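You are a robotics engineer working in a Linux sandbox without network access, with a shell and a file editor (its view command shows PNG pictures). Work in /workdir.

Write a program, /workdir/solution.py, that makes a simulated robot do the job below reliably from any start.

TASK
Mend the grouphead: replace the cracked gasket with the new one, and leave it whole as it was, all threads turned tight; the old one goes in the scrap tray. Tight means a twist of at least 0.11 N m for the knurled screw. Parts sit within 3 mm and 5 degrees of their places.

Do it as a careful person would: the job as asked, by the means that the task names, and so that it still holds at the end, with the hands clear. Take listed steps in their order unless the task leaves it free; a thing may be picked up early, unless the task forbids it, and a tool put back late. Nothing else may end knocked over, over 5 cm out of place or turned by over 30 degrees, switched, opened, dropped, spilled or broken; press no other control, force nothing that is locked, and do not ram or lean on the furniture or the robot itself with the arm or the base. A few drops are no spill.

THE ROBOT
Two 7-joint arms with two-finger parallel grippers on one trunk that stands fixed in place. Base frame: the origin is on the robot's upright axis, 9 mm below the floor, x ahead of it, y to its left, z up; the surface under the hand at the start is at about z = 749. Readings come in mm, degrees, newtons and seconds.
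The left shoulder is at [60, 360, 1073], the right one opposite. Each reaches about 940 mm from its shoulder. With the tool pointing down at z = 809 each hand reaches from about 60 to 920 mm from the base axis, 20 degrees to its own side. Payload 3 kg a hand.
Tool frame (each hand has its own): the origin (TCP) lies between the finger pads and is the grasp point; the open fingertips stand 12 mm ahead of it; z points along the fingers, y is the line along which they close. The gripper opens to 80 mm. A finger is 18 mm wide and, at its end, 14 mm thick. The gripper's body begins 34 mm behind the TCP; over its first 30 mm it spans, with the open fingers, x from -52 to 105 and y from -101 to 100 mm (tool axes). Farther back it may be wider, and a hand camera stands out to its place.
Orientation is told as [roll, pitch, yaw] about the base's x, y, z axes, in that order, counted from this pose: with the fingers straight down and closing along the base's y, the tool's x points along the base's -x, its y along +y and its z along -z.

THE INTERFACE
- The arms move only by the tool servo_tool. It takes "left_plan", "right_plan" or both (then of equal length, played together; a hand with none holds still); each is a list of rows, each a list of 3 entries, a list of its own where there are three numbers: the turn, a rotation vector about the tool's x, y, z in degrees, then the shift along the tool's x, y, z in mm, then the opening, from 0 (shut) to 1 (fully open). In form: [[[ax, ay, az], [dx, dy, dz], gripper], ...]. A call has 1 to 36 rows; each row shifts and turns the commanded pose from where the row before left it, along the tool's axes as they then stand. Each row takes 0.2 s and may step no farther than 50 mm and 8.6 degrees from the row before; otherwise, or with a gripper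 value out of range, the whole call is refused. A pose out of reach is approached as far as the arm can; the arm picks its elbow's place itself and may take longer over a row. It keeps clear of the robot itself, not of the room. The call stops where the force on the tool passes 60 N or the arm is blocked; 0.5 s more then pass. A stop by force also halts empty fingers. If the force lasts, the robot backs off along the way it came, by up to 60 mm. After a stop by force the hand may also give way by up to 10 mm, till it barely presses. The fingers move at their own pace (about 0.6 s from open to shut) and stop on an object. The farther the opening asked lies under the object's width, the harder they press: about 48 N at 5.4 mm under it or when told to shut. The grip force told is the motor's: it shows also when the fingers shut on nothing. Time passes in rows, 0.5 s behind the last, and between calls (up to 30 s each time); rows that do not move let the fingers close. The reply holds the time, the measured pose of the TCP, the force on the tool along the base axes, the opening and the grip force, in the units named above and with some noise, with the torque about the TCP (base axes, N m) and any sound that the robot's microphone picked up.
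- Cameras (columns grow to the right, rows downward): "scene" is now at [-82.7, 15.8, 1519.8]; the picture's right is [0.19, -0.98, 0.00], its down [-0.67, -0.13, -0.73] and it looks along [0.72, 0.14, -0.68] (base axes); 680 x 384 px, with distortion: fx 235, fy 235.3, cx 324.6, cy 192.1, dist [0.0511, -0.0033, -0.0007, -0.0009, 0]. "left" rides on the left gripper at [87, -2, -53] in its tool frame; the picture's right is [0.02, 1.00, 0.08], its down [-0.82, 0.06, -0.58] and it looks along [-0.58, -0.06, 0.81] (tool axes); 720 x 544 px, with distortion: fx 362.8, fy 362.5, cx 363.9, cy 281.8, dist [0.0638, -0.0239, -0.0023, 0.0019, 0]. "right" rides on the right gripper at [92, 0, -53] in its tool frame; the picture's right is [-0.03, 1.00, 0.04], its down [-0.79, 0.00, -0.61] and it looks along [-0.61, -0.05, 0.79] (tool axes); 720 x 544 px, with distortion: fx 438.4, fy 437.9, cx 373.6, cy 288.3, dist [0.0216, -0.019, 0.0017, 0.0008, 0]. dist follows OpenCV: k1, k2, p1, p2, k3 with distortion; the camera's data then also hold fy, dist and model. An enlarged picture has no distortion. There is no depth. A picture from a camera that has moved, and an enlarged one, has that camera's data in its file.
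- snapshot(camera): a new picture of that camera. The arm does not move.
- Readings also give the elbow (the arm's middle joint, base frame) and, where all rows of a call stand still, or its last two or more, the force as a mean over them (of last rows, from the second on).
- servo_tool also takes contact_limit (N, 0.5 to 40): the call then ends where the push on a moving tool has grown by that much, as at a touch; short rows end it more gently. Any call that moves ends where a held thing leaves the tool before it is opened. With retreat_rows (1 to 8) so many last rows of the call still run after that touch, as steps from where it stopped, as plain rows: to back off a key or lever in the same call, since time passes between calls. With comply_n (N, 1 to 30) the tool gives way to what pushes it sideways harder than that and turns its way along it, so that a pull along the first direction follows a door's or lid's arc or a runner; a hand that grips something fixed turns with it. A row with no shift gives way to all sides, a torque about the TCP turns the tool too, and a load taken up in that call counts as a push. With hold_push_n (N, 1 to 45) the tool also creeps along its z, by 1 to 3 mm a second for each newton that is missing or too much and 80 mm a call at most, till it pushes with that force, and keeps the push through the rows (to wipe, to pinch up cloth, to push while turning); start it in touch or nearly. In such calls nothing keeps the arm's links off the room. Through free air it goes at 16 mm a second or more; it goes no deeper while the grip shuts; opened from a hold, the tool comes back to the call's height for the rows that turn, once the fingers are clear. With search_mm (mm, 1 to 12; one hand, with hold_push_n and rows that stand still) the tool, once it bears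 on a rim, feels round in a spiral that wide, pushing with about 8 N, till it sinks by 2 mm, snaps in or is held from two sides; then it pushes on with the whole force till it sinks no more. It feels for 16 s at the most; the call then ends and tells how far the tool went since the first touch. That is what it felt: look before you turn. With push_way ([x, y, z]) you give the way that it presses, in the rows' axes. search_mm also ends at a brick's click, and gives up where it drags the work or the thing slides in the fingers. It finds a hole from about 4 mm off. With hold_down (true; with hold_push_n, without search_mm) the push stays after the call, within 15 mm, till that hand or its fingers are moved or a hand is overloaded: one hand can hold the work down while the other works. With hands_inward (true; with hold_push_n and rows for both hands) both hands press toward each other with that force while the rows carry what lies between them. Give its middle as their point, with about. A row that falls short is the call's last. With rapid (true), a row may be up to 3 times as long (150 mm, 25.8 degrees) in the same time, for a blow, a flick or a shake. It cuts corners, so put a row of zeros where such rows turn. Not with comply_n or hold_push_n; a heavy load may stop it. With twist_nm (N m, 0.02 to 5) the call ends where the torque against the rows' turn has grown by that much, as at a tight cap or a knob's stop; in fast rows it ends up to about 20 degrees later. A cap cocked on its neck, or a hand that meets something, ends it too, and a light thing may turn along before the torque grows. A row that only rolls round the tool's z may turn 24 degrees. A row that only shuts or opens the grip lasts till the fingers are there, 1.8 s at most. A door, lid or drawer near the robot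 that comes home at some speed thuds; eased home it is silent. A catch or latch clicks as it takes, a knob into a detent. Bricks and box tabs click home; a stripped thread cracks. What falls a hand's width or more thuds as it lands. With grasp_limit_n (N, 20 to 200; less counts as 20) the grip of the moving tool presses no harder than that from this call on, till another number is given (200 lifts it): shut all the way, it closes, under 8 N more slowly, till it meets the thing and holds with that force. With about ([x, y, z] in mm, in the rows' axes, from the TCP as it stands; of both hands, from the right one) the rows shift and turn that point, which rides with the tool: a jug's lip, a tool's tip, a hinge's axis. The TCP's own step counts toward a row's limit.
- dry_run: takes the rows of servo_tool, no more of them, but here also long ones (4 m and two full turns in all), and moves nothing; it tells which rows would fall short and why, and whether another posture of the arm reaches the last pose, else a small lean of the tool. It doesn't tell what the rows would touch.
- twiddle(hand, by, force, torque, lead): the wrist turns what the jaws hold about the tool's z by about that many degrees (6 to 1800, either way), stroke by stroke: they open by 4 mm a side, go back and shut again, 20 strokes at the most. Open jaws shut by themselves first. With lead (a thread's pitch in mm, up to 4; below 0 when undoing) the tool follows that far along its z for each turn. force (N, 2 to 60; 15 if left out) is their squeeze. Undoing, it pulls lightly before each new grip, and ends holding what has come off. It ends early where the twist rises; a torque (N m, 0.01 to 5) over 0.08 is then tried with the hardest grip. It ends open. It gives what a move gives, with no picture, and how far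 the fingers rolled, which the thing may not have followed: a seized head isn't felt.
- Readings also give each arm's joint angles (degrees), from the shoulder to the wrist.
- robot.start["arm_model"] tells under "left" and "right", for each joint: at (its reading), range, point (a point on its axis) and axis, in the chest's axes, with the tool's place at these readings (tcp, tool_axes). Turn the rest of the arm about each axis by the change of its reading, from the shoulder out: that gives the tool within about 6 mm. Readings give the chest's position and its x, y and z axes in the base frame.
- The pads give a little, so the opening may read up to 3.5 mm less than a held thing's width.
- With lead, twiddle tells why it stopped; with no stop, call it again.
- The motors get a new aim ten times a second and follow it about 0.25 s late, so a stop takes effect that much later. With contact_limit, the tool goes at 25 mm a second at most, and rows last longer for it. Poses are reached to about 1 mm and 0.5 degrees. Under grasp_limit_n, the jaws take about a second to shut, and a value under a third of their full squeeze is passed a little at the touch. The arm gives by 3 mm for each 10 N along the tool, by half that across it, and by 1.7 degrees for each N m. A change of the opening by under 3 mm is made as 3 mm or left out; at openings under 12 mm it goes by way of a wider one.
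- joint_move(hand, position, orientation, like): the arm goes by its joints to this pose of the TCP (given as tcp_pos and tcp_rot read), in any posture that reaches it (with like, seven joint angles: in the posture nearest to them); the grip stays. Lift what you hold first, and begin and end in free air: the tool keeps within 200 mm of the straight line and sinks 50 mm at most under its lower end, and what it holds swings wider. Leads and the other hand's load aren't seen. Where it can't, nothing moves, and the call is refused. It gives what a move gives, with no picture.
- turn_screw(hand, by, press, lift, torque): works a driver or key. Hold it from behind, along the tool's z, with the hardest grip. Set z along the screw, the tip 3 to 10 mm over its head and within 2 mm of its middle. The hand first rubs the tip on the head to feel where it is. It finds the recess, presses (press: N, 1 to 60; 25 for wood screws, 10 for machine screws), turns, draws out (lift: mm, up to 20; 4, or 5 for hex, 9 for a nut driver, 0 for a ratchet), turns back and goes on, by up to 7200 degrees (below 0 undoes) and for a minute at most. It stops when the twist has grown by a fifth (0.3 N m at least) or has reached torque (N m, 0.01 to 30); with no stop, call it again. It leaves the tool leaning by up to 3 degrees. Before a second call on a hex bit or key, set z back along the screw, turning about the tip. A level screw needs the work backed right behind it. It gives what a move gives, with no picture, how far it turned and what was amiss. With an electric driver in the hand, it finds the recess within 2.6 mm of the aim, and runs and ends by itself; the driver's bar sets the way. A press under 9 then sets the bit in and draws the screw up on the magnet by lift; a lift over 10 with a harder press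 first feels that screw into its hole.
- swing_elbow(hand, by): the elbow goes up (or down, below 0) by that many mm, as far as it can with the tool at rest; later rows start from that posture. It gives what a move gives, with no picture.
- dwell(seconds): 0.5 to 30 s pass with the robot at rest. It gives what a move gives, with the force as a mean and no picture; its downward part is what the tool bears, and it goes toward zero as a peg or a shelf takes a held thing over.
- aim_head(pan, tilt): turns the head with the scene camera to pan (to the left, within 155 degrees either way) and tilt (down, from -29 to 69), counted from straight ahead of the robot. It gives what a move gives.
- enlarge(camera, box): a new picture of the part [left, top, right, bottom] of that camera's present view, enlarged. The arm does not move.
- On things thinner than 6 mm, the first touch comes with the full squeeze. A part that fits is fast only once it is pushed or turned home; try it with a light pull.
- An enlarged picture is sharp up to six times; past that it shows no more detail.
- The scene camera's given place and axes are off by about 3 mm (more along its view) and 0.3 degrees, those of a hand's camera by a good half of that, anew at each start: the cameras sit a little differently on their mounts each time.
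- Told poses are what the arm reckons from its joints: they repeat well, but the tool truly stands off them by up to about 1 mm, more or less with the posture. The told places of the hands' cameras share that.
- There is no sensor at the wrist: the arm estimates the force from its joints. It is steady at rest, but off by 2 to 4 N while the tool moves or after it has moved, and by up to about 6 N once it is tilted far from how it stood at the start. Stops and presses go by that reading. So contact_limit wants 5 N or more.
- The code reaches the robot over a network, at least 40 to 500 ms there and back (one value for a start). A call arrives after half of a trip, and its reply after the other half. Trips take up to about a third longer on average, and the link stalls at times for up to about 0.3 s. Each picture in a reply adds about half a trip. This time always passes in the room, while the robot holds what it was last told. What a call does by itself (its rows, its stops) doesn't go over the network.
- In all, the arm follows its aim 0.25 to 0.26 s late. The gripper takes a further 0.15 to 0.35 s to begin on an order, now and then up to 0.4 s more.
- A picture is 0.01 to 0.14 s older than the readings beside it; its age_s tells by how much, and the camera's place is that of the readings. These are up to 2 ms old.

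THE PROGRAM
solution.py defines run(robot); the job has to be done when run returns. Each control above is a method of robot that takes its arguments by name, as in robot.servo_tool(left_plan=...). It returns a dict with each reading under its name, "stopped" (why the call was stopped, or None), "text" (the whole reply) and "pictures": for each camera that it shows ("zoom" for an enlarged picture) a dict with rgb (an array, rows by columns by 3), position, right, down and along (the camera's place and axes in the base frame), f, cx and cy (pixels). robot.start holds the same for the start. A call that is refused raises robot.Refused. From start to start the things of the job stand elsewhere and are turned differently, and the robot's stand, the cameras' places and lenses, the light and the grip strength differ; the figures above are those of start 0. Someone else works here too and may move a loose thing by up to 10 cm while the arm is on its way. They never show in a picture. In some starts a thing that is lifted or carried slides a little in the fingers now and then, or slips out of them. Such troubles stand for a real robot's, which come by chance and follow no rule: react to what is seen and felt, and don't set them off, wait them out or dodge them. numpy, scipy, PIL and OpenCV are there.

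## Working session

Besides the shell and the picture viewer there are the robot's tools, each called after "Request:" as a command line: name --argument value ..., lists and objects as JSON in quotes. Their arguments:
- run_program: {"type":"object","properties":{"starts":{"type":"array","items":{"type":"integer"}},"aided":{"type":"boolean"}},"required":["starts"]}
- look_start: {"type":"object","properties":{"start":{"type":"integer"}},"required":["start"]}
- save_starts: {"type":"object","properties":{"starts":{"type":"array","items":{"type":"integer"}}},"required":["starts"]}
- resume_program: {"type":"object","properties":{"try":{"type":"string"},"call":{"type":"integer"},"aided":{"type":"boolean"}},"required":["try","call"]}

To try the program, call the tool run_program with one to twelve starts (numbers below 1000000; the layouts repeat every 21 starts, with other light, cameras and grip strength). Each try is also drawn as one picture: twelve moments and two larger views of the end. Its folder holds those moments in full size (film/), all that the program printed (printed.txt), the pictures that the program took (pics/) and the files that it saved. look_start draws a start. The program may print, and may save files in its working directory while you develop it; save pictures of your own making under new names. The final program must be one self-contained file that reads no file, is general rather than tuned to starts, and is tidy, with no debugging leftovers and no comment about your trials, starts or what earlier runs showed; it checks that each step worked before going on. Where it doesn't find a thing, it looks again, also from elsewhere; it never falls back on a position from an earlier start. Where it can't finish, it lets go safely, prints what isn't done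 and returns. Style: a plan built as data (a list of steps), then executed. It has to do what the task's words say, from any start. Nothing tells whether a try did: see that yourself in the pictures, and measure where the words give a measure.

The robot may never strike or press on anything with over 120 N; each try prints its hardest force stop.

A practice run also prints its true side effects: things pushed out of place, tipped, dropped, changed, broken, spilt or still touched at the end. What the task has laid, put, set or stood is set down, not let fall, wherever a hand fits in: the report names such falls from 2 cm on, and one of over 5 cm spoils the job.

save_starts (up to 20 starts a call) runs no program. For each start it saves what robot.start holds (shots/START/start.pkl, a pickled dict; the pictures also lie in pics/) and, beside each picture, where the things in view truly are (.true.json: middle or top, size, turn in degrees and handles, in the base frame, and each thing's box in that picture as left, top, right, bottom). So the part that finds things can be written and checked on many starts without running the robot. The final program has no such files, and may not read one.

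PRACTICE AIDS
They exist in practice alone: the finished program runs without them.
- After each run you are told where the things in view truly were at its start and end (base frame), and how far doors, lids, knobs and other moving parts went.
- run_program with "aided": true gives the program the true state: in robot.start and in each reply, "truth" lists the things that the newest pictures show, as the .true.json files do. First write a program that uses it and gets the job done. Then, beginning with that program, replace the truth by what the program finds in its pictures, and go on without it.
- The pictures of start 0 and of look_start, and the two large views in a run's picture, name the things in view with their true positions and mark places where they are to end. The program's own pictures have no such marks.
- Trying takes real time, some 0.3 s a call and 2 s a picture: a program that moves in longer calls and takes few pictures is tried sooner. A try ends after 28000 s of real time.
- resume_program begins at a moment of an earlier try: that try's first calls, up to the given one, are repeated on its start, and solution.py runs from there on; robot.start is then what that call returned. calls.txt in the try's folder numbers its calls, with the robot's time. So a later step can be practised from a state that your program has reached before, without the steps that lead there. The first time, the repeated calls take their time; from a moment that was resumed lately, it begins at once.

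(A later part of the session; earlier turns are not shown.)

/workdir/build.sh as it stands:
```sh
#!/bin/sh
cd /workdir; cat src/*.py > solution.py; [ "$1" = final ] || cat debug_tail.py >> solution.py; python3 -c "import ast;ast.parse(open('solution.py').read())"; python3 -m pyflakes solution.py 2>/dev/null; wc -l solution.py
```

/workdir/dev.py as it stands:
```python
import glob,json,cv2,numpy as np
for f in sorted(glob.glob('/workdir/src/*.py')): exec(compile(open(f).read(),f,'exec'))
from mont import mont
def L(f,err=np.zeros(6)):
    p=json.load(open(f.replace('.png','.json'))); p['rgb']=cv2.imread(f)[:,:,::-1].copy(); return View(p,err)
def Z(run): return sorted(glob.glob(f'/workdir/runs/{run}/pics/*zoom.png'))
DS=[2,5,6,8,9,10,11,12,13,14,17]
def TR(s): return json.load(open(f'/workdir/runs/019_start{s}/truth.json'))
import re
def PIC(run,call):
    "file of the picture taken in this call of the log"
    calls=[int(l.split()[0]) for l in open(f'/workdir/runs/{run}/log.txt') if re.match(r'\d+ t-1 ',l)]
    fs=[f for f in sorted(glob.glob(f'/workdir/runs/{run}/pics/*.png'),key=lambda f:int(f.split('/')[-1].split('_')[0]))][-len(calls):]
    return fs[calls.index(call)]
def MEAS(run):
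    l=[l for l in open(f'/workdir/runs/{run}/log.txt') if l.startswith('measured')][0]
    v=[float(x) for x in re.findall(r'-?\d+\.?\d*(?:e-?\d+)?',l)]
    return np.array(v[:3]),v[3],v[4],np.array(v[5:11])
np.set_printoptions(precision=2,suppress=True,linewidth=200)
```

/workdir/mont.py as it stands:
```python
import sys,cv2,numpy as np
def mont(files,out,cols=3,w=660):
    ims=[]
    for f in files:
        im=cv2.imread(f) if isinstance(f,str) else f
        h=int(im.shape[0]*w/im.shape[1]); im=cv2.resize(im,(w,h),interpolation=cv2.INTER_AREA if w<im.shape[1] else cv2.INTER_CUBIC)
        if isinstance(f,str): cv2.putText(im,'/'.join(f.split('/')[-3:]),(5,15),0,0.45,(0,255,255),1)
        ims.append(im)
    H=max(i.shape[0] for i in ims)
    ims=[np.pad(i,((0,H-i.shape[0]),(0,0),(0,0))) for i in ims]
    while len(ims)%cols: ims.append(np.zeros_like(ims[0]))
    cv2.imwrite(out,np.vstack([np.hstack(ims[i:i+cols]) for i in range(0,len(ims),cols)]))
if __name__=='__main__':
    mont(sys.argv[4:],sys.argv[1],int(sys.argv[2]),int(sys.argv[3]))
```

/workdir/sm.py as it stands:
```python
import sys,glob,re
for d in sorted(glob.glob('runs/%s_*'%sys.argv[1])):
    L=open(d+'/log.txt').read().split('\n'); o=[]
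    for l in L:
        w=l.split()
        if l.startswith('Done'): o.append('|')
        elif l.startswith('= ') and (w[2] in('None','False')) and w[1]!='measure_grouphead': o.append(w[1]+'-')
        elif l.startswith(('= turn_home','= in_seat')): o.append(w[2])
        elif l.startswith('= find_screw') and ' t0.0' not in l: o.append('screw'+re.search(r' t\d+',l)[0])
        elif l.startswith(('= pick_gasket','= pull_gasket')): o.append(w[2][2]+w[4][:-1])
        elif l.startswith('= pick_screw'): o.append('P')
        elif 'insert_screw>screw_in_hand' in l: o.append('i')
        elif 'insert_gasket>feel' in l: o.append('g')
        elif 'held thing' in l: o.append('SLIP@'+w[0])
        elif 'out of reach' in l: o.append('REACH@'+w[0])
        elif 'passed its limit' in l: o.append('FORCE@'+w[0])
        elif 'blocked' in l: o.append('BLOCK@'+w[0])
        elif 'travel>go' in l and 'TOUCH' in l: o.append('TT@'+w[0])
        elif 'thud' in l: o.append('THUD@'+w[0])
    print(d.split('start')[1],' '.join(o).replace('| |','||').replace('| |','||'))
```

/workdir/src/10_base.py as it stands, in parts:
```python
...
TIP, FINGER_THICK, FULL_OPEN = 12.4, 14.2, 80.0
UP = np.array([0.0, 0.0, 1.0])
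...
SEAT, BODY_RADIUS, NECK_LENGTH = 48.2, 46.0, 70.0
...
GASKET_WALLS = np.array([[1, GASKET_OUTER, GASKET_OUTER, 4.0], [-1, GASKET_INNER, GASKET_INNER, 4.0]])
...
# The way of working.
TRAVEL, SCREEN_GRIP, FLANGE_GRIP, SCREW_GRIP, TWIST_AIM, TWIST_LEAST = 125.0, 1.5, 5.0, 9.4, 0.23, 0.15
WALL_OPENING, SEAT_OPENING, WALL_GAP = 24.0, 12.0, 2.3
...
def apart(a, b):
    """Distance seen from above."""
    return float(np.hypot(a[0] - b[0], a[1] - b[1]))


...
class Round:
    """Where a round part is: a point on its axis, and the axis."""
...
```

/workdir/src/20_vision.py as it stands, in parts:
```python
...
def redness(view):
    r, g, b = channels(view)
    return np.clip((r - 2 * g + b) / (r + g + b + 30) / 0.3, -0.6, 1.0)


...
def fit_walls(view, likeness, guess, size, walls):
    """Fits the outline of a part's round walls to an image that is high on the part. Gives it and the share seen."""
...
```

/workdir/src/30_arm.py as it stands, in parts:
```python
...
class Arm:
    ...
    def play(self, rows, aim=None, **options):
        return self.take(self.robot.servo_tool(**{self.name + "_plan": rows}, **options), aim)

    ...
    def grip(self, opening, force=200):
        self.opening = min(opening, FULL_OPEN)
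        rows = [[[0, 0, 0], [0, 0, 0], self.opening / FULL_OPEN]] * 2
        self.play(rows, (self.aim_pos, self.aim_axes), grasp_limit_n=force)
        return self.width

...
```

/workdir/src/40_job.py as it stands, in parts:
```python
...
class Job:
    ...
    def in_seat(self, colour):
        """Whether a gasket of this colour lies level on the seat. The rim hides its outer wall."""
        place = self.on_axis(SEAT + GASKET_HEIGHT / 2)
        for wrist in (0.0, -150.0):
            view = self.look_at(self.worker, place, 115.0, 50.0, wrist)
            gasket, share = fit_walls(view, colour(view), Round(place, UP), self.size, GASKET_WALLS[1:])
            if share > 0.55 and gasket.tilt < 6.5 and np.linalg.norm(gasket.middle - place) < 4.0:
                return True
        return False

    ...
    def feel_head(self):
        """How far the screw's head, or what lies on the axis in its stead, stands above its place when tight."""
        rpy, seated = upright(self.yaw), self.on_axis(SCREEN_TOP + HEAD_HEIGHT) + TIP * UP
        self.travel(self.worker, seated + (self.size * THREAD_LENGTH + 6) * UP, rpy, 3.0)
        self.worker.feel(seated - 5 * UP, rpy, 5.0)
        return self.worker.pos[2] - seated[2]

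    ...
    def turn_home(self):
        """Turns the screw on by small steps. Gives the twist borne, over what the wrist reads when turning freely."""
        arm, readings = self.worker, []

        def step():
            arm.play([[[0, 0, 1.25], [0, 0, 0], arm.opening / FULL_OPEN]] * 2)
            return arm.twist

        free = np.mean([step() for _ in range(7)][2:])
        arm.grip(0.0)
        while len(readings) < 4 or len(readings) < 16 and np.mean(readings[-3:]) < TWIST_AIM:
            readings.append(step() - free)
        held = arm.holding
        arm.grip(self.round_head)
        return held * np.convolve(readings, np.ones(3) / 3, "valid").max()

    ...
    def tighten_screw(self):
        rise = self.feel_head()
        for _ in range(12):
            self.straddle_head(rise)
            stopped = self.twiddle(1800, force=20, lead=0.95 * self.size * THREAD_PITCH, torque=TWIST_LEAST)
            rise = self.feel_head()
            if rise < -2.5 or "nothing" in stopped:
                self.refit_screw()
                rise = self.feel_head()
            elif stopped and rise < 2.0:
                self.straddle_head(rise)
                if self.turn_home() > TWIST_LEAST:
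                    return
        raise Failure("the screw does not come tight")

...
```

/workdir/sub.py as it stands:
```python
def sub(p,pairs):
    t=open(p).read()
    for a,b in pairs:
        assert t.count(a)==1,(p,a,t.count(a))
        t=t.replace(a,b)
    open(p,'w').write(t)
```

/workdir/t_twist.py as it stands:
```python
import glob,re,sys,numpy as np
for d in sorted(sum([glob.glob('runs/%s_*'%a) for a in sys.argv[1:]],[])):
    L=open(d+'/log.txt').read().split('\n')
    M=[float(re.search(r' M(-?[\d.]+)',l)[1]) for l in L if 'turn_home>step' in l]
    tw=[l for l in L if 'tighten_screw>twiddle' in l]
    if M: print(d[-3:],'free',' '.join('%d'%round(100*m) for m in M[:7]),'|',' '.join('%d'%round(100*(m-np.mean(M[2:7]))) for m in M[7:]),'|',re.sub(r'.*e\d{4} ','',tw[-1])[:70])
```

Request:
resume_program --try "053_start211" --call 366 --aided true

```text
start 211: the program ran to its end; ended at 1387 s after 75 calls; force stops 0; side effects: the hand isn't clear of bg screw; picture: runs/056_start211/film.png
truly, at the start (base frame, mm): new gasket middle [782.0, -208.0, 741.0], turned 16.0 degrees; group screen middle [810.0, 168.0, 797.0], turned -83.0 degrees; knurled screw middle [810.0, 168.0, 804.0], turned -83.0 degrees; cracked gasket middle [810.0, 168.0, 786.0], turned -83.0 degrees; scrap tray top [744.0, 414.0, 741.0], turned -94.0 degrees; scrap tray middle [744.0, 414.0, 751.0], turned -94.0 degrees; screw holder middle [735.0, -51.0, 744.0], turned -68.0 degrees; returned grouphead middle [834.0, 171.0, 773.0], turned -83.0 degrees
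truly, at the end (base frame, mm): new gasket middle [809.0, 170.0, 786.0], turned 23.0 degrees; group screen middle [810.0, 169.0, 797.0], turned -162.0 degrees; knurled screw middle [810.0, 169.0, 804.0], turned -62.0 degrees; cracked gasket middle [746.0, 411.0, 745.0], turned -43.0 degrees; scrap tray top [744.0, 414.0, 741.0], turned -94.0 degrees; returned grouphead middle [834.0, 171.0, 773.0], turned -84.0 degrees; screw holder middle [735.0, -51.0, 744.0], turned -68.0 degrees; leaflet middle [1050.0, 280.0, 870.0], turned -77.0 degrees; scrap tray middle [744.0, 414.0, 751.0], turned -94.0 degrees
```

```bash
cd /workdir && grep '^X' runs/056_start211/log.txt | cut -c1-300
```

```text
X start -52 [0.1 0.3 6.7]
X undo [(-31, -47), (-28, -43), (-32, -38), (-35, -33), (-21, -28), (-25, -23)] 37
X twiddle 2 -42  -133.4 , 42.9] fingers rolled: 130.0 strokes: 3
X twiddle 5 -43  156.6 , 42.9] fingers rolled: 130.0 strokes: 2
X twiddle 10 -43  147.7 , 42.9] fingers rolled: 130.0 strokes: 3
X twiddle 20 -43  137.5 , 42.9] fingers rolled: 130.0 strokes: 2
X free [-14, -32, -31, -14, -1, -26, -16, -7]
X grip 67.0 14.8
X [(-3, -46), (11, -48), (10, -51), (3, -53), (26, -55), (4, -57), (10, -59), (-15, -60), (10, -60), (-10, -60), (-15, -60), (-36, -60)]
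X mid [(-10, -60), (29, -61), (-26, -61)]
X fast [(6, -62), (-22, -62)]
```

Request:
resume_program --try "052_start202" --call 295 --aided true

```text
start 202: the program ran to its end; ended at 967 s after 75 calls; force stops 0; side effects: the hand isn't clear of bg gasket; picture: runs/057_start202/film.png
truly, at the start (base frame, mm): new gasket middle [792.0, -73.0, 750.0], turned 21.0 degrees; group screen middle [748.0, 180.0, 813.0], turned -77.0 degrees; knurled screw middle [748.0, 180.0, 822.0], turned -77.0 degrees; cracked gasket middle [748.0, 180.0, 801.0], turned -77.0 degrees; scrap tray top [702.0, 412.0, 750.0], turned -93.0 degrees; screw holder middle [694.0, -30.0, 754.0], turned -45.0 degrees; scrap tray middle [702.0, 412.0, 760.0], turned -93.0 degrees
truly, at the end (base frame, mm): new gasket middle [747.0, 181.0, 801.0], turned -63.0 degrees; group screen middle [747.0, 181.0, 813.0], turned -78.0 degrees; knurled screw middle [747.0, 180.0, 822.0], turned -89.0 degrees; cracked gasket middle [704.0, 409.0, 754.0], turned -48.0 degrees; scrap tray top [702.0, 412.0, 750.0], turned -93.0 degrees; returned grouphead middle [774.0, 186.0, 787.0], turned -77.0 degrees; screw holder middle [694.0, -30.0, 754.0], turned -45.0 degrees; scrap tray middle [702.0, 412.0, 760.0], turned -93.0 degrees; leaflet middle [1059.0, 125.0, 873.0], turned -76.0 degrees
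```

```bash
cd /workdir && grep '^X' runs/057_start202/log.txt | cut -c1-300; grep -i -m3 'crack\|sound' runs/057_start202/log.txt | cut -c1-250
```

```text
X start -49 [ 0.   0.1 13.7]
X undo [(-16, -45), (1, -40), (8, -34), (6, -29), (14, -24), (5, -19)] 41
X twiddle 2 -59 it turns too hard, or the strokes slip, at about 0 -74.5 , or the strokes slip, at about 0.43 N m
X twiddle 5 -59 it turns too hard, or the strokes slip, at about 0 -81.9 , or the strokes slip, at about 0.47 N m
X twiddle 10 -64 it turns too hard, or the strokes slip, at about 0 -89.4 , or the strokes slip, at about 0.54 N m
X twiddle 20 -70 it turns too hard, or the strokes slip, at about 0 -97.7 , or the strokes slip, at about 0.78 N m
X free [5, 2, -2, 9, 4, 19, 4, 9]
X grip 67.8 17.2
X [(40, -72), (72, -74), (91, -76), (65, -78), (66, -80), (76, -81), (89, -83), (91, -83), (77, -84), (79, -85), (82, -85), (61, -86)]
X mid [(46, -86), (118, -87), (99, -88)]
X fast [(62, -88), (66, -89)]
```

```bash
cd /workdir && cat > /tmp/e.py <<'E'
import sys,re; sys.path.insert(0,'/workdir')
from sub import sub
sub('src/10_base.py',[('9.4, 0.23, 0.15','9.4, 0.3, 0.15')])
sub('src/40_job.py',[('''        def step():
            arm.play([[[0, 0, 1.25], [0, 0, 0], arm.opening / FULL_OPEN]] * 2)
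            return arm.twist

        free = np.mean([step() for _ in range(7)][2:])
        arm.grip(0.0)
        while len(readings) < 4 or len(readings) < 16 and np.mean(readings[-3:]) < TWIST_AIM:
            readings.append(step() - free)
''','''        def step(angle=2.5):
            arm.play([[[0, 0, angle / 2], [0, 0, 0], arm.opening / FULL_OPEN]] * 2)
            return arm.twist

        step(-30.0)
        free = np.mean([step() for _ in range(14)][2:])
        arm.grip(0.0)
        while len(readings) < 5 or len(readings) < 20 and np.mean(readings[-5:]) < TWIST_AIM:
            readings.append(step() - free)
'''),
('np.ones(3) / 3','np.ones(5) / 5'),
('''            rise = self.feel_head()
            if rise < -2.5''','''            before, rise = rise, self.feel_head()
            if rise < -2.5'''),
('elif stopped and rise < 2.0:','elif rise < 1.5 and (stopped or before - rise < 0.6):'),
])
E
python3 /tmp/e.py; ./build.sh; for d in runs/05[23]_*; do grep '= feel_head' $d/log.txt | tail -1 | cut -d' ' -f3; done | tr '\n' ' '
```

```text
1522 solution.py
-0.33 0.08 0.10 -0.15 0.19 -0.31 -0.21 -0.14 -0.41 0.02 -0.08 4.17 0.01 5.06 -0.18 0.01 0.08 2.84 0.38 -0.04 0.09 0.16 -0.02 0.03 
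```

Request:
run_program --starts '[212,216,233,237,223,224,225,226,227,228,229,230]'

```text
start 212: the program ran to its end; ended at 1079 s after 356 calls; force stops 0; side effects: none; picture: runs/058_start212/film.png
truly, at the start (base frame, mm): 
truly, at the end (base frame, mm): new gasket middle [782.0, -9.0, 785.0], turned -13.0 degrees; group screen middle [782.0, -8.0, 797.0], turned -91.0 degrees; knurled screw middle [782.0, -8.0, 805.0], turned 135.0 degrees; cracked gasket middle [710.0, 253.0, 742.0], turned -48.0 degrees; scrap tray top [712.0, 248.0, 737.0], turned -67.0 degrees
Done: clear the hands.

start 216: the program ran to its end; ended at 829 s after 342 calls; force stops 0; side effects: none; picture: runs/058_start216/film.png
truly, at the start (base frame, mm): new gasket middle [813.0, -184.0, 748.0], turned -122.0 degrees; group screen middle [793.0, -33.0, 812.0], turned -90.0 degrees; knurled screw middle [793.0, -33.0, 820.0], turned -90.0 degrees; cracked gasket middle [793.0, -33.0, 799.0], turned -90.0 degrees; scrap tray top [775.0, 194.0, 748.0], turned -104.0 degrees; scrap tray middle [775.0, 194.0, 757.0], turned -104.0 degrees; screw holder middle [700.0, -205.0, 752.0], turned -137.0 degrees; returned grouphead middle [820.0, -33.0, 785.0], turned -90.0 degrees
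truly, at the end (base frame, mm): new gasket middle [793.0, -33.0, 799.0], turned -163.0 degrees; group screen middle [793.0, -33.0, 812.0], turned -86.0 degrees; knurled screw middle [793.0, -33.0, 820.0], turned 159.0 degrees; cracked gasket middle [776.0, 192.0, 752.0], turned -19.0 degrees; scrap tray top [775.0, 194.0, 748.0], turned -104.0 degrees
Done: clear the hands.

start 233: the program ran to its end; ended at 1301 s after 511 calls; force stops 0; side effects: none; picture: runs/058_start233/film.png
truly, at the start (base frame, mm): 
truly, at the end (base frame, mm): new gasket middle [783.0, -9.0, 785.0], turned -34.0 degrees; group screen middle [783.0, -9.0, 797.0], turned -77.0 degrees; knurled screw middle [782.0, -9.0, 805.0], turned -85.0 degrees; cracked gasket middle [713.0, 251.0, 742.0], turned -52.0 degrees; scrap tray top [712.0, 249.0, 737.0], turned -67.0 degrees
Done: clear the hands.

start 237: the program ran to its end; ended at 934 s after 332 calls; force stops 0; side effects: none; picture: runs/058_start237/film.png
truly, at the start (base frame, mm): new gasket middle [813.0, -184.0, 748.0], turned -122.0 degrees; group screen middle [793.0, -33.0, 812.0], turned -90.0 degrees; knurled screw middle [793.0, -33.0, 820.0], turned -90.0 degrees; cracked gasket middle [793.0, -33.0, 799.0], turned -90.0 degrees; scrap tray top [775.0, 194.0, 748.0], turned -104.0 degrees; screw holder middle [700.0, -205.0, 752.0], turned -137.0 degrees; scrap tray middle [775.0, 194.0, 757.0], turned -104.0 degrees
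truly, at the end (base frame, mm): new gasket middle [793.0, -33.0, 799.0], turned -132.0 degrees; group screen middle [793.0, -32.0, 812.0], turned -91.0 degrees; knurled screw middle [793.0, -33.0, 820.0], turned 160.0 degrees; cracked gasket middle [774.0, 197.0, 752.0], turned -20.0 degrees; scrap tray top [775.0, 194.0, 748.0], turned -104.0 degrees
Done: clear the hands.

start 223: the program ran to its end; ended at 962 s after 404 calls; force stops 0; side effects: none; picture: runs/058_start223/film.png
truly, at the start (base frame, mm): new gasket middle [792.0, -73.0, 750.0], turned 21.0 degrees; group screen middle [748.0, 180.0, 813.0], turned -77.0 degrees; knurled screw middle [748.0, 180.0, 822.0], turned -77.0 degrees; cracked gasket middle [748.0, 180.0, 801.0], turned -77.0 degrees; scrap tray top [702.0, 412.0, 750.0], turned -93.0 degrees; screw holder middle [694.0, -30.0, 754.0], turned -45.0 degrees; scrap tray middle [702.0, 412.0, 760.0], turned -93.0 degrees; returned grouphead middle [774.0, 186.0, 787.0], turned -77.0 degrees
truly, at the end (base frame, mm): new gasket middle [748.0, 180.0, 801.0], turned -71.0 degrees; group screen middle [748.0, 180.0, 813.0], turned -78.0 degrees; knurled screw middle [748.0, 180.0, 822.0], turned -25.0 degrees; cracked gasket middle [703.0, 409.0, 754.0], turned -50.0 degrees; scrap tray top [702.0, 412.0, 750.0], turned -93.0 degrees; scrap tray middle [702.0, 412.0, 760.0], turned -93.0 degrees
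Done: clear the hands.

start 224: the program ran to its end; ended at 864 s after 339 calls; force stops 0; side effects: none; picture: runs/058_start224/film.png
truly, at the start (base frame, mm): new gasket middle [884.0, -110.0, 736.0], turned -153.0 degrees; group screen middle [754.0, 40.0, 793.0], turned -88.0 degrees; knurled screw middle [754.0, 40.0, 801.0], turned -88.0 degrees; cracked gasket middle [754.0, 40.0, 782.0], turned -88.0 degrees; scrap tray top [720.0, 264.0, 736.0], turned -95.0 degrees; screw holder middle [705.0, -101.0, 740.0], turned -144.0 degrees; scrap tray middle [720.0, 264.0, 747.0], turned -95.0 degrees; returned grouphead middle [779.0, 41.0, 769.0], turned -88.0 degrees
truly, at the end (base frame, mm): new gasket middle [755.0, 42.0, 782.0], turned -134.0 degrees; group screen middle [754.0, 40.0, 793.0], turned -89.0 degrees; knurled screw middle [754.0, 40.0, 801.0], turned -20.0 degrees; cracked gasket middle [722.0, 260.0, 740.0], turned -51.0 degrees; scrap tray top [720.0, 264.0, 736.0], turned -95.0 degrees
Done: clear the hands.

start 225: the program ran to its end; ended at 945 s after 379 calls; force stops 0; side effects: none; picture: runs/058_start225/film.png
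truly, at the start (base frame, mm): 
truly, at the end (base frame, mm): 
Done: clear the hands.

start 226: the program ran to its end; ended at 901 s after 355 calls; force stops 0; side effects: none; picture: runs/058_start226/film.png
truly, at the start (base frame, mm): new gasket middle [792.0, -271.0, 740.0], turned -62.0 degrees; group screen middle [768.0, -116.0, 804.0], turned -92.0 degrees; knurled screw middle [768.0, -116.0, 813.0], turned -92.0 degrees; cracked gasket middle [768.0, -116.0, 791.0], turned -92.0 degrees; scrap tray top [753.0, 122.0, 739.0], turned -103.0 degrees; scrap tray middle [753.0, 122.0, 749.0], turned -103.0 degrees; screw holder middle [676.0, -282.0, 744.0], turned -69.0 degrees
truly, at the end (base frame, mm): new gasket middle [768.0, -116.0, 791.0], turned -105.0 degrees; group screen middle [768.0, -115.0, 804.0], turned -93.0 degrees; knurled screw middle [768.0, -115.0, 813.0], turned -160.0 degrees; cracked gasket middle [750.0, 121.0, 744.0], turned -108.0 degrees; scrap tray top [753.0, 122.0, 739.0], turned -103.0 degrees
Done: clear the hands.

start 227: the program ran to its end; ended at 940 s after 337 calls; force stops 0; side effects: none; picture: runs/058_start227/film.png
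truly, at the start (base frame, mm): new gasket middle [799.0, -156.0, 754.0], turned 179.0 degrees; group screen middle [750.0, 8.0, 816.0], turned -86.0 degrees; knurled screw middle [750.0, 8.0, 824.0], turned -86.0 degrees; cracked gasket middle [750.0, 8.0, 803.0], turned -86.0 degrees; scrap tray top [718.0, 245.0, 753.0], turned -70.0 degrees; screw holder middle [674.0, -185.0, 758.0], turned -135.0 degrees; scrap tray middle [718.0, 245.0, 763.0], turned -70.0 degrees; returned grouphead middle [777.0, 9.0, 790.0], turned -86.0 degrees
truly, at the end (base frame, mm): new gasket middle [750.0, 8.0, 803.0], turned -159.0 degrees; group screen middle [751.0, 8.0, 816.0], turned -88.0 degrees; knurled screw middle [750.0, 8.0, 824.0], turned 13.0 degrees; cracked gasket middle [715.0, 241.0, 758.0], turned -114.0 degrees; scrap tray top [718.0, 245.0, 753.0], turned -70.0 degrees
Done: clear the hands.

start 228: the program ran to its end; ended at 896 s after 387 calls; force stops 0; side effects: none; picture: runs/058_start228/film.png
truly, at the start (base frame, mm): new gasket middle [774.0, -209.0, 745.0], turned 3.0 degrees; group screen middle [766.0, 6.0, 810.0], turned -97.0 degrees; knurled screw middle [766.0, 6.0, 818.0], turned -97.0 degrees; cracked gasket middle [766.0, 6.0, 797.0], turned -97.0 degrees; scrap tray top [759.0, 259.0, 745.0], turned -113.0 degrees; screw holder middle [608.0, -162.0, 749.0], turned -154.0 degrees; scrap tray middle [759.0, 259.0, 755.0], turned -113.0 degrees; returned grouphead middle [794.0, 2.0, 783.0], turned -97.0 degrees
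truly, at the end (base frame, mm): new gasket middle [765.0, 5.0, 797.0], turned -88.0 degrees; group screen middle [625.0, 56.0, 749.0], turned -97.0 degrees; knurled screw middle [649.0, 151.0, 751.0], turned 163.0 degrees; cracked gasket middle [761.0, 255.0, 749.0], turned -68.0 degrees; scrap tray top [759.0, 259.0, 745.0], turned -113.0 degrees
Stopped: the new gasket does not go into its seat. Not done: fit the new gasket; put back the screen; put back

start 229: the program ran to its end; ended at 935 s after 363 calls; force stops 0; side effects: none; picture: runs/058_start229/film.png
truly, at the start (base frame, mm): new gasket middle [747.0, -53.0, 735.0], turned -166.0 degrees; group screen middle [753.0, 244.0, 796.0], turned -77.0 degrees; cracked gasket middle [753.0, 244.0, 784.0], turned -77.0 degrees; scrap tray top [674.0, 483.0, 734.0], turned -84.0 degrees; scrap tray middle [674.0, 483.0, 744.0], turned -84.0 degrees
truly, at the end (base frame, mm): new gasket middle [753.0, 245.0, 784.0], turned -170.0 degrees; group screen middle [753.0, 244.0, 796.0], turned -86.0 degrees; knurled screw middle [753.0, 244.0, 804.0], turned -159.0 degrees; cracked gasket middle [677.0, 482.0, 739.0], turned -39.0 degrees; scrap tray top [675.0, 484.0, 734.0], turned -84.0 degrees; scrap tray middle [675.0, 484.0, 744.0], turned -84.0 degrees
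Done: clear the hands.

start 230: the program ran to its end; ended at 855 s after 330 calls; force stops 0; side effects: none; picture: runs/058_start230/film.png
truly, at the start (base frame, mm): new gasket middle [764.0, -75.0, 737.0], turned 76.0 degrees; group screen middle [773.0, 71.0, 793.0], turned -92.0 degrees; knurled screw middle [773.0, 71.0, 801.0], turned -92.0 degrees; cracked gasket middle [773.0, 71.0, 782.0], turned -92.0 degrees; scrap tray top [755.0, 345.0, 737.0], turned -104.0 degrees; screw holder middle [615.0, -55.0, 757.0], turned -60.0 degrees; scrap tray middle [755.0, 345.0, 746.0], turned -104.0 degrees; returned grouphead middle [798.0, 70.0, 770.0], turned -92.0 degrees
truly, at the end (base frame, mm): new gasket middle [773.0, 72.0, 782.0], turned 180.0 degrees; group screen middle [773.0, 71.0, 793.0], turned -93.0 degrees; knurled screw middle [773.0, 71.0, 801.0], turned -16.0 degrees; cracked gasket middle [756.0, 342.0, 741.0], turned -58.0 degrees; scrap tray top [755.0, 345.0, 737.0], turned -104.0 degrees
Done: clear the hands.
```

```bash
cd /workdir && cp solution.py old/sol_058.py; python3 sm.py 058 | cut -c1-330; python3 t_twist.py 058 | cut -d'|' -f1,2 | cut -c1-150 >/dev/null; sed -n '/insert_gasket True/,$p' runs/058_start228/log.txt | grep -E '^=|in_seat.*enlarge' | grep -v find_tray | cut -c1-100 | head -16; grep measured runs/058_start228/log.txt; python3 - <<'E'
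from dev import *
import os
run='058_start228'
c=[int(l.split()[0]) for l in open(f'runs/{run}/log.txt') if 'fit_gasket>in_seat' in l and 'enlarge' in l][:2]
os.system('python3 mont.py m.png 2 600 '+' '.join(PIC(run,k) for k in c))
E
```

```text
212 ||||| r0 in_seat- | find_gasket- l0 | r0 g True || P i | 0.33 ||
216 ||||| r0 in_seat- | find_gasket- l0 | r0 g True || P i | 0.31 ||
223 ||||| l0 in_seat- || r0 l0 g True | SLIP@226 carry- carry- deliver- SLIP@252 carry- carry- deliver- | P SLIP@311 carry- insert_screw- carry- P i | 0.32 ||
224 ||||| l0 in_seat- || r24 l0 g True || P i | 0.27 ||
225 ||||| r0 in_seat- | find_gasket- l0 | r0 g True | SLIP@240 carry- carry- deliver- | P i | 0.33 ||
226 ||| SLIP@72 carry- || find_post- r0 in_seat- | find_gasket- l0 | r0 g True || P i | 0.22 ||
227 ||||| l0 in_seat- || r0 l0 g True || P i | 0.33 ||
228 ||||| l0 in_seat- || r0 l0 g in_seat- find_gasket- find_gasket- find_gasket- find_gasket- l0 g in_seat- l0 g in_seat- l0 g in_seat- pick_gasket- in_seat- pick_gasket- in_seat- pick_gasket- in_seat-
229 ||||| l0 in_seat- || r0 l0 g True || P i i i | 0.27 ||
230 ||||| l0 in_seat- || r24 l0 g True || P i | 0.31 ||
233 ||||| r0 in_seat- | find_gasket- l0 | r0 g True || pick_screw- find_screw- screw t180 P screw t89 P screw t89 P screw t52 P P i | 0.25 ||
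237 ||||| r0 in_seat- | find_gasket- l0 | r0 g True || P i | 0.32 ||
= insert_gasket True
209 t-1 fit_gasket>in_seat>look_at>look>enlarged enlarge 
= fit_walls (R([766.43   4.88 792.49] t3.5 b62) 0.92)
211 t-1 fit_gasket>in_seat>look_at>look>enlarged enlarge 
= fit_walls (R([763.57   5.21 792.01] t3.8 b105) 0.78)
= in_seat False
= find_gasket R([765.38   5.42 796.38] t0.5 b140)
= find_gasket None
= find_gasket None
= find_gasket None
= find_gasket R([765.42   5.58 796.42] t0.8 b149)
= find_gasket None
= find_gasket R([764.99   5.18 796.84] t0.6 b72)
= find_gasket R([765.38   5.83 796.9 ] t0.7 b-71)
= pick_gasket H(left -1 0)
= carry True
measured [765.32   5.89 740.76] 1.0741781303000713 -7.0 [-1.77 -1.39 -1.92 -0.32  0.02 -0.11]
```

View /workdir/m.png

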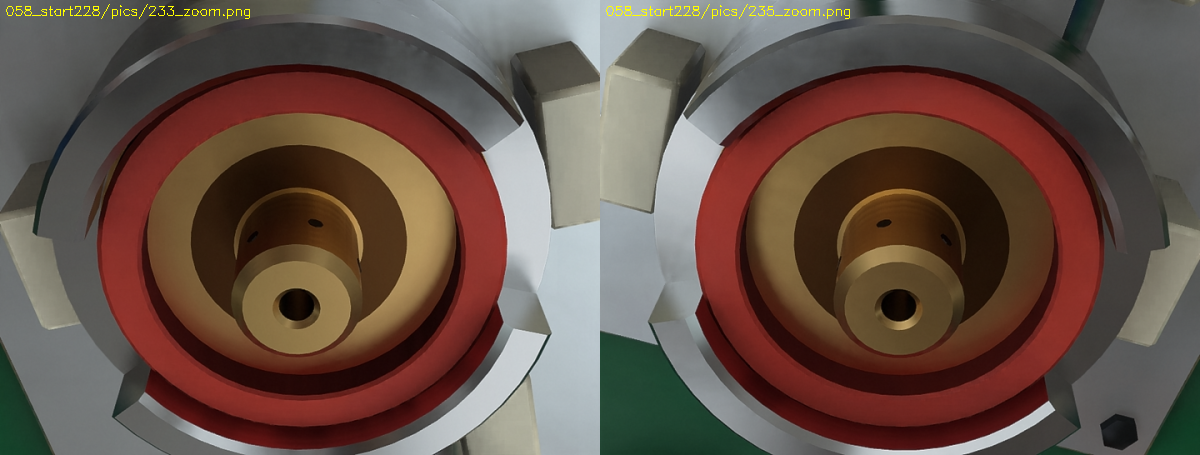

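```bash
cd /workdir && cat > t_seat.py <<'E'
from dev import *
import glob,re,sys,dev
R=[]
for d in sorted(glob.glob('runs/04[347]_*')+glob.glob('runs/05[238]_*')):
    run=d[5:]; LL=open(d+'/log.txt').read().split('\n'); ax,size,yaw,err=MEAS(run)
    place=ax+size*(SEAT+4.3)*UP
    for c in [int(l.split()[0]) for l in LL if 'fit_gasket>in_seat' in l and 'enlarge' in l][:2]:
        v=dev.L(PIC(run,c),err); o=[]
        for w in (GASKET_WALLS[1:],GASKET_WALLS):
            p,sh=fit_walls(v,redness(v),Round(place,UP),size,w); o+=[sh,p.tilt,apart(p.middle,place),p.middle[2]-place[2]]
        if run.endswith('137'): print(run,np.array(o))
        else: R.append(o)
        if not run.endswith('137') and (o[0]<.7 or o[1]>5 or o[5]>5): print('  ',run,np.array(o))
print(len(R)); print(np.percentile(R,[0,5,50,95,100],axis=0))
E
python3 t_seat.py
```

```text
   043_start126 [ 0.8   0.08  0.46 -0.95  0.59  7.25  0.35  2.31]
   043_start128 [ 0.92  0.24  0.7  -0.14  0.56  7.28  0.82  1.89]
   043_start131 [ 0.79  0.45  0.51 -0.12  0.58  7.    0.81  3.39]
   043_start132 [ 0.94  0.15  0.21 -0.21  0.58  6.06  0.87  1.54]
   043_start134 [ 0.9   0.22  0.29 -0.96  0.57  8.21  0.25  2.49]
   043_start135 [ 1.    0.18  0.87 -0.61  0.61  7.12  1.08  2.03]
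   043_start136 [0.9  3.02 1.65 0.06 0.54 7.72 0.85 2.47]
   044_start127 [ 0.91  0.28  0.7  -0.29  0.58  7.18  1.1   2.02]
044_start137 [0. 0. 0. 0. 0. 0. 0. 0.]
044_start137 [0. 0. 0. 0. 0. 0. 0. 0.]
   044_start139 [0. 0. 0. 0. 0. 0. 0. 0.]
   044_start141 [0. 0. 0. 0. 0. 0. 0. 0.]
   044_start141 [ 1.    2.9   0.86 -0.42  0.56  7.01  1.21  2.21]
   044_start149 [ 0.75  4.54  0.58 -2.66  0.55  7.    0.59  1.87]
047_start137 [ 0.62 15.1   2.14 -0.21  0.86 14.51  2.26  7.81]
047_start137 [ 0.56 14.44  2.63 -0.99  0.85 14.65  2.38  8.37]
   047_start143 [0.84 0.14 1.   0.2  0.61 6.53 1.07 2.47]
   047_start146 [ 0.73  2.76  0.3  -2.1   0.6   6.99  0.88  1.58]
   052_start202 [ 0.76  0.25  0.22 -1.41  0.56  6.8   0.28  3.23]
   052_start203 [0.77 0.18 1.24 0.05 0.55 8.27 0.92 3.16]
   052_start204 [0.89 0.42 1.15 0.44 0.59 7.35 0.43 2.03]
   052_start207 [ 0.83  2.98  0.56 -3.34  0.57  8.16  0.47  2.24]
   052_start208 [ 0.92  3.89  0.8  -3.38  0.6   7.07  0.75  2.  ]
   052_start209 [ 0.86  0.23  0.77 -0.6   0.57  8.24  0.63  1.57]
   052_start210 [ 0.89  0.25  0.82 -0.68  0.61  6.09  0.76  2.67]
   052_start211 [0.99 0.18 0.25 0.33 0.58 7.55 0.88 1.76]
   053_start211 [ 1.    0.14  0.86 -0.09  0.61  7.52  1.06  1.05]
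   053_start215 [ 0.9   0.12  0.24 -0.54  0.58  6.71  0.52  2.49]
   053_start218 [ 0.86  3.75  0.97 -2.3   0.56  7.32  0.4   2.19]
   053_start219 [ 1.    0.18  0.23 -0.65  0.59  7.94  1.05  1.05]
   053_start220 [ 0.94  2.88  0.73 -0.75  0.57  7.5   0.53  1.73]
   053_start221 [ 0.9   0.39  0.56 -0.97  0.58  7.1   0.81  2.61]
   053_start222 [0.94 0.29 1.2  0.76 0.56 8.19 0.4  3.19]
   058_start212 [ 0.86  4.15  0.34 -2.97  0.54  8.2   0.33  2.2 ]
   058_start224 [ 0.85  0.76  0.62 -0.57  0.58  7.44  0.92  1.41]
   058_start227 [ 0.9   0.36  0.64 -0.87  0.56  6.04  0.65  3.49]
   058_start228 [ 0.92  3.46  1.5  -4.66  0.58  7.38  1.13  1.25]
   058_start228 [ 0.78  3.79  1.76 -4.92  0.58  7.79  1.23  1.94]
   058_start230 [ 0.88  0.3   0.49 -0.76  0.58  7.77  0.46  1.95]
   058_start233 [ 0.68  3.27  0.5  -2.49  0.51  7.29  0.74  2.16]
   058_start237 [ 0.86  4.39  0.68 -2.71  0.58  6.55  1.37  2.13]
58
[[ 0.    0.    0.   -4.92  0.    0.    0.   -1.29]
 [ 0.72  0.08  0.11 -3.35  0.54  0.11  0.15 -0.96]
 [ 0.91  0.27  0.69 -0.64  0.59  6.75  0.77  1.58]
 [ 1.    4.16  1.53  0.22  0.73  8.2   1.32  3.2 ]
 [ 1.    4.54  1.76  0.76  0.74  8.27  1.71  3.49]]
```

```bash
cd /workdir && cat > /tmp/e.py <<'E'
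import sys,re; sys.path.insert(0,'/workdir')
from sub import sub
sub('src/40_job.py',[('''            if share > 0.55 and gasket.tilt < 6.5 and np.linalg.norm(gasket.middle - place) < 4.0:
''','''            offset = gasket.middle - place
            if share > 0.5 and gasket.tilt < 7.5 and np.hypot(*offset[:2]) < 3.5 and -9.0 < offset[2] < 3.5:
''')])
E
python3 /tmp/e.py; ./build.sh
```

```text
1523 solution.py
```

Request:
run_program --starts '[294,295,296,297,298,299,300,301,302,303,304,305]'

```text
start 294: the program ran to its end; ended at 988 s after 337 calls; force stops 0; side effects: none; picture: runs/059_start294/film.png
truly, at the start (base frame, mm): new gasket middle [834.0, -147.0, 753.0], turned 120.0 degrees; group screen middle [780.0, 75.0, 815.0], turned -81.0 degrees; knurled screw middle [780.0, 75.0, 823.0], turned -81.0 degrees; cracked gasket middle [780.0, 75.0, 802.0], turned -81.0 degrees; scrap tray top [725.0, 311.0, 753.0], turned -86.0 degrees; screw holder middle [655.0, -56.0, 774.0], turned -105.0 degrees; scrap tray middle [725.0, 311.0, 763.0], turned -86.0 degrees; returned grouphead middle [807.0, 79.0, 789.0], turned -81.0 degrees
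truly, at the end (base frame, mm): new gasket middle [780.0, 76.0, 802.0], turned 177.0 degrees; group screen middle [780.0, 75.0, 815.0], turned -82.0 degrees; knurled screw middle [780.0, 75.0, 823.0], turned -88.0 degrees; cracked gasket middle [728.0, 309.0, 757.0], turned -41.0 degrees; scrap tray top [725.0, 311.0, 753.0], turned -86.0 degrees
Done: clear the hands.

start 295: the program ran to its end; ended at 1204 s after 454 calls; force stops 0; side effects: none; picture: runs/059_start295/film.png
truly, at the start (base frame, mm): new gasket middle [782.0, -208.0, 741.0], turned 16.0 degrees; group screen middle [810.0, 169.0, 797.0], turned -83.0 degrees; knurled screw middle [810.0, 169.0, 804.0], turned -83.0 degrees; cracked gasket middle [810.0, 169.0, 786.0], turned -83.0 degrees; scrap tray top [744.0, 414.0, 741.0], turned -94.0 degrees; screw holder middle [735.0, -51.0, 744.0], turned -68.0 degrees; scrap tray middle [744.0, 414.0, 751.0], turned -94.0 degrees; returned grouphead middle [834.0, 172.0, 773.0], turned -83.0 degrees
truly, at the end (base frame, mm): new gasket middle [809.0, 170.0, 786.0], turned 34.0 degrees; group screen middle [809.0, 169.0, 797.0], turned -59.0 degrees; knurled screw middle [809.0, 169.0, 804.0], turned 63.0 degrees; cracked gasket middle [747.0, 412.0, 745.0], turned -49.0 degrees; scrap tray top [744.0, 414.0, 741.0], turned -94.0 degrees
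Done: clear the hands.

start 296: the program ran to its end; ended at 1023 s after 348 calls; force stops 0; side effects: none; picture: runs/059_start296/film.png
truly, at the start (base frame, mm): 
truly, at the end (base frame, mm): new gasket middle [782.0, -9.0, 785.0], turned -44.0 degrees; group screen middle [782.0, -9.0, 797.0], turned -77.0 degrees; knurled screw middle [782.0, -8.0, 805.0], turned -137.0 degrees; cracked gasket middle [715.0, 253.0, 742.0], turned -54.0 degrees; scrap tray top [712.0, 248.0, 737.0], turned -67.0 degrees
Done: clear the hands.

start 297: the program ran to its end; ended at 858 s after 328 calls; force stops 0; side effects: none; picture: runs/059_start297/film.png
truly, at the start (base frame, mm): new gasket middle [733.0, -171.0, 753.0], turned 93.0 degrees; group screen middle [769.0, 89.0, 816.0], turned -78.0 degrees; knurled screw middle [769.0, 89.0, 825.0], turned -78.0 degrees; cracked gasket middle [769.0, 89.0, 803.0], turned -78.0 degrees; scrap tray top [719.0, 311.0, 753.0], turned -77.0 degrees; screw holder middle [671.0, -96.0, 757.0], turned -63.0 degrees; scrap tray middle [719.0, 311.0, 762.0], turned -77.0 degrees
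truly, at the end (base frame, mm): new gasket middle [768.0, 90.0, 803.0], turned 51.0 degrees; group screen middle [768.0, 89.0, 816.0], turned -79.0 degrees; knurled screw middle [768.0, 89.0, 825.0], turned 1.0 degrees; cracked gasket middle [722.0, 309.0, 757.0], turned -32.0 degrees; scrap tray top [719.0, 311.0, 753.0], turned -77.0 degrees
Done: clear the hands.

start 298: the program ran to its end; ended at 948 s after 345 calls; force stops 0; side effects: none; picture: runs/059_start298/film.png
truly, at the start (base frame, mm): new gasket middle [647.0, -290.0, 753.0], turned -68.0 degrees; group screen middle [775.0, -10.0, 816.0], turned -96.0 degrees; knurled screw middle [775.0, -10.0, 825.0], turned -96.0 degrees; cracked gasket middle [775.0, -10.0, 804.0], turned -96.0 degrees; scrap tray top [763.0, 245.0, 752.0], turned -77.0 degrees; screw holder middle [625.0, -165.0, 757.0], turned -40.0 degrees; returned grouphead middle [802.0, -13.0, 790.0], turned -96.0 degrees; scrap tray middle [763.0, 245.0, 762.0], turned -77.0 degrees
truly, at the end (base frame, mm): new gasket middle [775.0, -10.0, 804.0], turned -84.0 degrees; group screen middle [775.0, -10.0, 816.0], turned -97.0 degrees; knurled screw middle [775.0, -10.0, 825.0], turned 1.0 degrees; cracked gasket middle [765.0, 249.0, 757.0], turned -82.0 degrees; scrap tray top [763.0, 245.0, 752.0], turned -77.0 degrees
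Done: clear the hands.

start 299: the program ran to its end; ended at 887 s after 337 calls; force stops 0; side effects: none; picture: runs/059_start299/film.png
truly, at the start (base frame, mm): new gasket middle [857.0, -161.0, 747.0], turned 165.0 degrees; group screen middle [791.0, 78.0, 808.0], turned -83.0 degrees; knurled screw middle [791.0, 78.0, 816.0], turned -83.0 degrees; cracked gasket middle [791.0, 78.0, 796.0], turned -83.0 degrees; scrap tray top [754.0, 337.0, 747.0], turned -77.0 degrees; screw holder middle [711.0, -117.0, 751.0], turned -62.0 degrees; scrap tray middle [754.0, 337.0, 756.0], turned -77.0 degrees; returned grouphead middle [817.0, 81.0, 783.0], turned -83.0 degrees
truly, at the end (base frame, mm): new gasket middle [791.0, 79.0, 796.0], turned -160.0 degrees; group screen middle [791.0, 78.0, 808.0], turned -85.0 degrees; knurled screw middle [791.0, 78.0, 816.0], turned -11.0 degrees; cracked gasket middle [757.0, 335.0, 751.0], turned -33.0 degrees; scrap tray top [755.0, 337.0, 747.0], turned -77.0 degrees
Done: clear the hands.

start 300: the program ran to its end; ended at 816 s after 344 calls; force stops 0; side effects: none; picture: runs/059_start300/film.png
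truly, at the start (base frame, mm): new gasket middle [813.0, -184.0, 748.0], turned -122.0 degrees; group screen middle [793.0, -33.0, 812.0], turned -90.0 degrees; knurled screw middle [793.0, -33.0, 820.0], turned -90.0 degrees; cracked gasket middle [793.0, -33.0, 799.0], turned -90.0 degrees; scrap tray top [775.0, 194.0, 748.0], turned -104.0 degrees; screw holder middle [700.0, -205.0, 752.0], turned -137.0 degrees; scrap tray middle [775.0, 194.0, 757.0], turned -104.0 degrees
truly, at the end (base frame, mm): new gasket middle [793.0, -34.0, 799.0], turned -163.0 degrees; group screen middle [793.0, -34.0, 812.0], turned -61.0 degrees; knurled screw middle [793.0, -33.0, 820.0], turned 127.0 degrees; cracked gasket middle [777.0, 190.0, 752.0], turned -20.0 degrees; scrap tray top [778.0, 191.0, 748.0], turned -105.0 degrees
Done: clear the hands.

start 301: the program ran to its end; ended at 892 s after 354 calls; force stops 0; side effects: none; picture: runs/059_start301/film.png
truly, at the start (base frame, mm): new gasket middle [825.0, -123.0, 745.0], turned 34.0 degrees; group screen middle [778.0, 88.0, 802.0], turned -79.0 degrees; knurled screw middle [778.0, 88.0, 810.0], turned -79.0 degrees; cracked gasket middle [778.0, 88.0, 790.0], turned -79.0 degrees; scrap tray top [722.0, 319.0, 745.0], turned -60.0 degrees; screw holder middle [676.0, -133.0, 748.0], turned -39.0 degrees; scrap tray middle [722.0, 319.0, 755.0], turned -60.0 degrees
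truly, at the end (base frame, mm): new gasket middle [777.0, 90.0, 790.0], turned 74.0 degrees; group screen middle [777.0, 88.0, 802.0], turned -35.0 degrees; knurled screw middle [777.0, 88.0, 810.0], turned -4.0 degrees; cracked gasket middle [720.0, 315.0, 749.0], turned -100.0 degrees; scrap tray top [723.0, 318.0, 745.0], turned -60.0 degrees
Done: clear the hands.

start 302: the program ran to its end; ended at 1041 s after 374 calls; force stops 0; side effects: none; picture: runs/059_start302/film.png
truly, at the start (base frame, mm): new gasket middle [903.0, -219.0, 752.0], turned -131.0 degrees; group screen middle [790.0, -77.0, 813.0], turned -87.0 degrees; knurled screw middle [790.0, -77.0, 821.0], turned -87.0 degrees; cracked gasket middle [790.0, -77.0, 800.0], turned -87.0 degrees; scrap tray top [773.0, 160.0, 751.0], turned -98.0 degrees; scrap tray middle [773.0, 160.0, 760.0], turned -98.0 degrees; screw holder middle [741.0, -265.0, 773.0], turned 111.0 degrees; returned grouphead middle [816.0, -76.0, 787.0], turned -87.0 degrees
truly, at the end (base frame, mm): new gasket middle [790.0, -77.0, 800.0], turned -151.0 degrees; group screen middle [790.0, -76.0, 813.0], turned -87.0 degrees; knurled screw middle [790.0, -76.0, 821.0], turned 112.0 degrees; cracked gasket middle [770.0, 158.0, 755.0], turned -96.0 degrees; scrap tray top [773.0, 159.0, 751.0], turned -98.0 degrees
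Done: clear the hands.

start 303: the program ran to its end; ended at 433 s after 136 calls; force stops 0; side effects: none; picture: runs/059_start303/film.png
truly, at the start (base frame, mm): new gasket middle [865.0, -214.0, 750.0], turned -60.0 degrees; group screen middle [779.0, -74.0, 809.0], turned -81.0 degrees; knurled screw middle [779.0, -74.0, 816.0], turned -81.0 degrees; cracked gasket middle [779.0, -74.0, 797.0], turned -81.0 degrees; scrap tray top [711.0, 170.0, 749.0], turned -92.0 degrees; scrap tray middle [711.0, 170.0, 759.0], turned -92.0 degrees; screw holder middle [753.0, -272.0, 770.0], turned 102.0 degrees
truly, at the end (base frame, mm): new gasket middle [865.0, -214.0, 750.0], turned -60.0 degrees; group screen middle [779.0, -75.0, 809.0], turned -81.0 degrees; knurled screw middle [656.0, -236.0, 755.0], turned 3.0 degrees; cracked gasket middle [779.0, -75.0, 797.0], turned -81.0 degrees; scrap tray top [711.0, 170.0, 749.0], turned -92.0 degrees
Stopped: the screw is nowhere to be seen. Not done: stand the screw aside; lift off the screen; take out the c

start 304: the program ran to its end; ended at 932 s after 409 calls; force stops 0; side effects: none; picture: runs/059_start304/film.png
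truly, at the start (base frame, mm): new gasket middle [859.0, -396.0, 753.0], turned -179.0 degrees; group screen middle [781.0, -137.0, 812.0], turned -94.0 degrees; knurled screw middle [781.0, -137.0, 820.0], turned -94.0 degrees; cracked gasket middle [781.0, -137.0, 800.0], turned -94.0 degrees; scrap tray top [765.0, 110.0, 753.0], turned -93.0 degrees; screw holder middle [694.0, -335.0, 757.0], turned -142.0 degrees; scrap tray middle [765.0, 110.0, 762.0], turned -93.0 degrees; returned grouphead middle [806.0, -139.0, 787.0], turned -94.0 degrees
truly, at the end (base frame, mm): new gasket middle [781.0, -137.0, 800.0], turned 175.0 degrees; group screen middle [781.0, -136.0, 812.0], turned -64.0 degrees; knurled screw middle [615.0, -410.0, 758.0], turned 41.0 degrees; cracked gasket middle [763.0, 109.0, 757.0], turned -88.0 degrees; scrap tray top [765.0, 110.0, 753.0], turned -93.0 degrees; screw holder middle [694.0, -335.0, 757.0], turned -142.0 degrees
Stopped: the screw is nowhere to be seen. Not done: put back the screw; turn the screw tight; clear the hands.

start 305: the program ran to its end; ended at 913 s after 346 calls; force stops 0; side effects: none; picture: runs/059_start305/film.png
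truly, at the start (base frame, mm): new gasket middle [802.0, -117.0, 747.0], turned 68.0 degrees; group screen middle [784.0, 128.0, 807.0], turned -75.0 degrees; knurled screw middle [784.0, 128.0, 816.0], turned -75.0 degrees; cracked gasket middle [784.0, 128.0, 795.0], turned -75.0 degrees; scrap tray top [725.0, 356.0, 747.0], turned -74.0 degrees; screw holder middle [682.0, -42.0, 750.0], turned -64.0 degrees; scrap tray middle [725.0, 356.0, 757.0], turned -74.0 degrees; returned grouphead middle [810.0, 135.0, 782.0], turned -75.0 degrees
truly, at the end (base frame, mm): new gasket middle [784.0, 129.0, 795.0], turned 41.0 degrees; group screen middle [784.0, 129.0, 807.0], turned -77.0 degrees; knurled screw middle [784.0, 129.0, 816.0], turned 41.0 degrees; cracked gasket middle [729.0, 353.0, 751.0], turned -30.0 degrees; scrap tray top [725.0, 356.0, 747.0], turned -74.0 degrees
Done: clear the hands.
```

```bash
cd /workdir && python3 sm.py 059 | cut -c1-330
```

```text
294 ||||| l0 in_seat- || r0 l0 g True || P i | 0.33 ||
295 ||||| l0 in_seat- || r0 l0 g True || pick_screw- find_screw- find_screw- screw t180 P SLIP@299 carry- find_screw- screw t52 P screw t51 P SLIP@357 carry- P i | 0.33 ||
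296 ||| SLIP@77 || r0 in_seat- | find_gasket- l0 | r0 g True || P i | 0.30 ||
297 ||||| l0 in_seat- || r0 l0 g True || P i | 0.33 ||
298 ||||| r0 in_seat- | find_gasket- l0 | r0 g True || P i | 0.32 ||
299 ||||| l0 in_seat- || r0 l0 g True || P i | 0.31 ||
300 ||||| r0 in_seat- | find_gasket- l0 | r0 g True || P i | 0.31 ||
301 ||||| l0 in_seat- || r0 l0 g True | pick_screen- find_screen- find_screen- find_upturned_screen- | P i | 0.35 ||
302 ||||| r0 in_seat- | find_gasket- l0 | r24 r0 g True || P i | 0.34 ||
303 ||| find_screw- find_screw- find_screw- find_screw- find_screw- find_screw- find_screw-
304 ||| SLIP@71 carry- find_screw- screw t180 || r0 in_seat- | find_gasket- l0 | r0 r0 g True || screw t180 P screw t90 P find_screw- find_screw- find_screw- find_screw- find_screw- find_screw- find_screw- find_screw- find_screw-
305 ||||| l0 in_seat- || r0 l0 g True || P i | 0.29 ||
```

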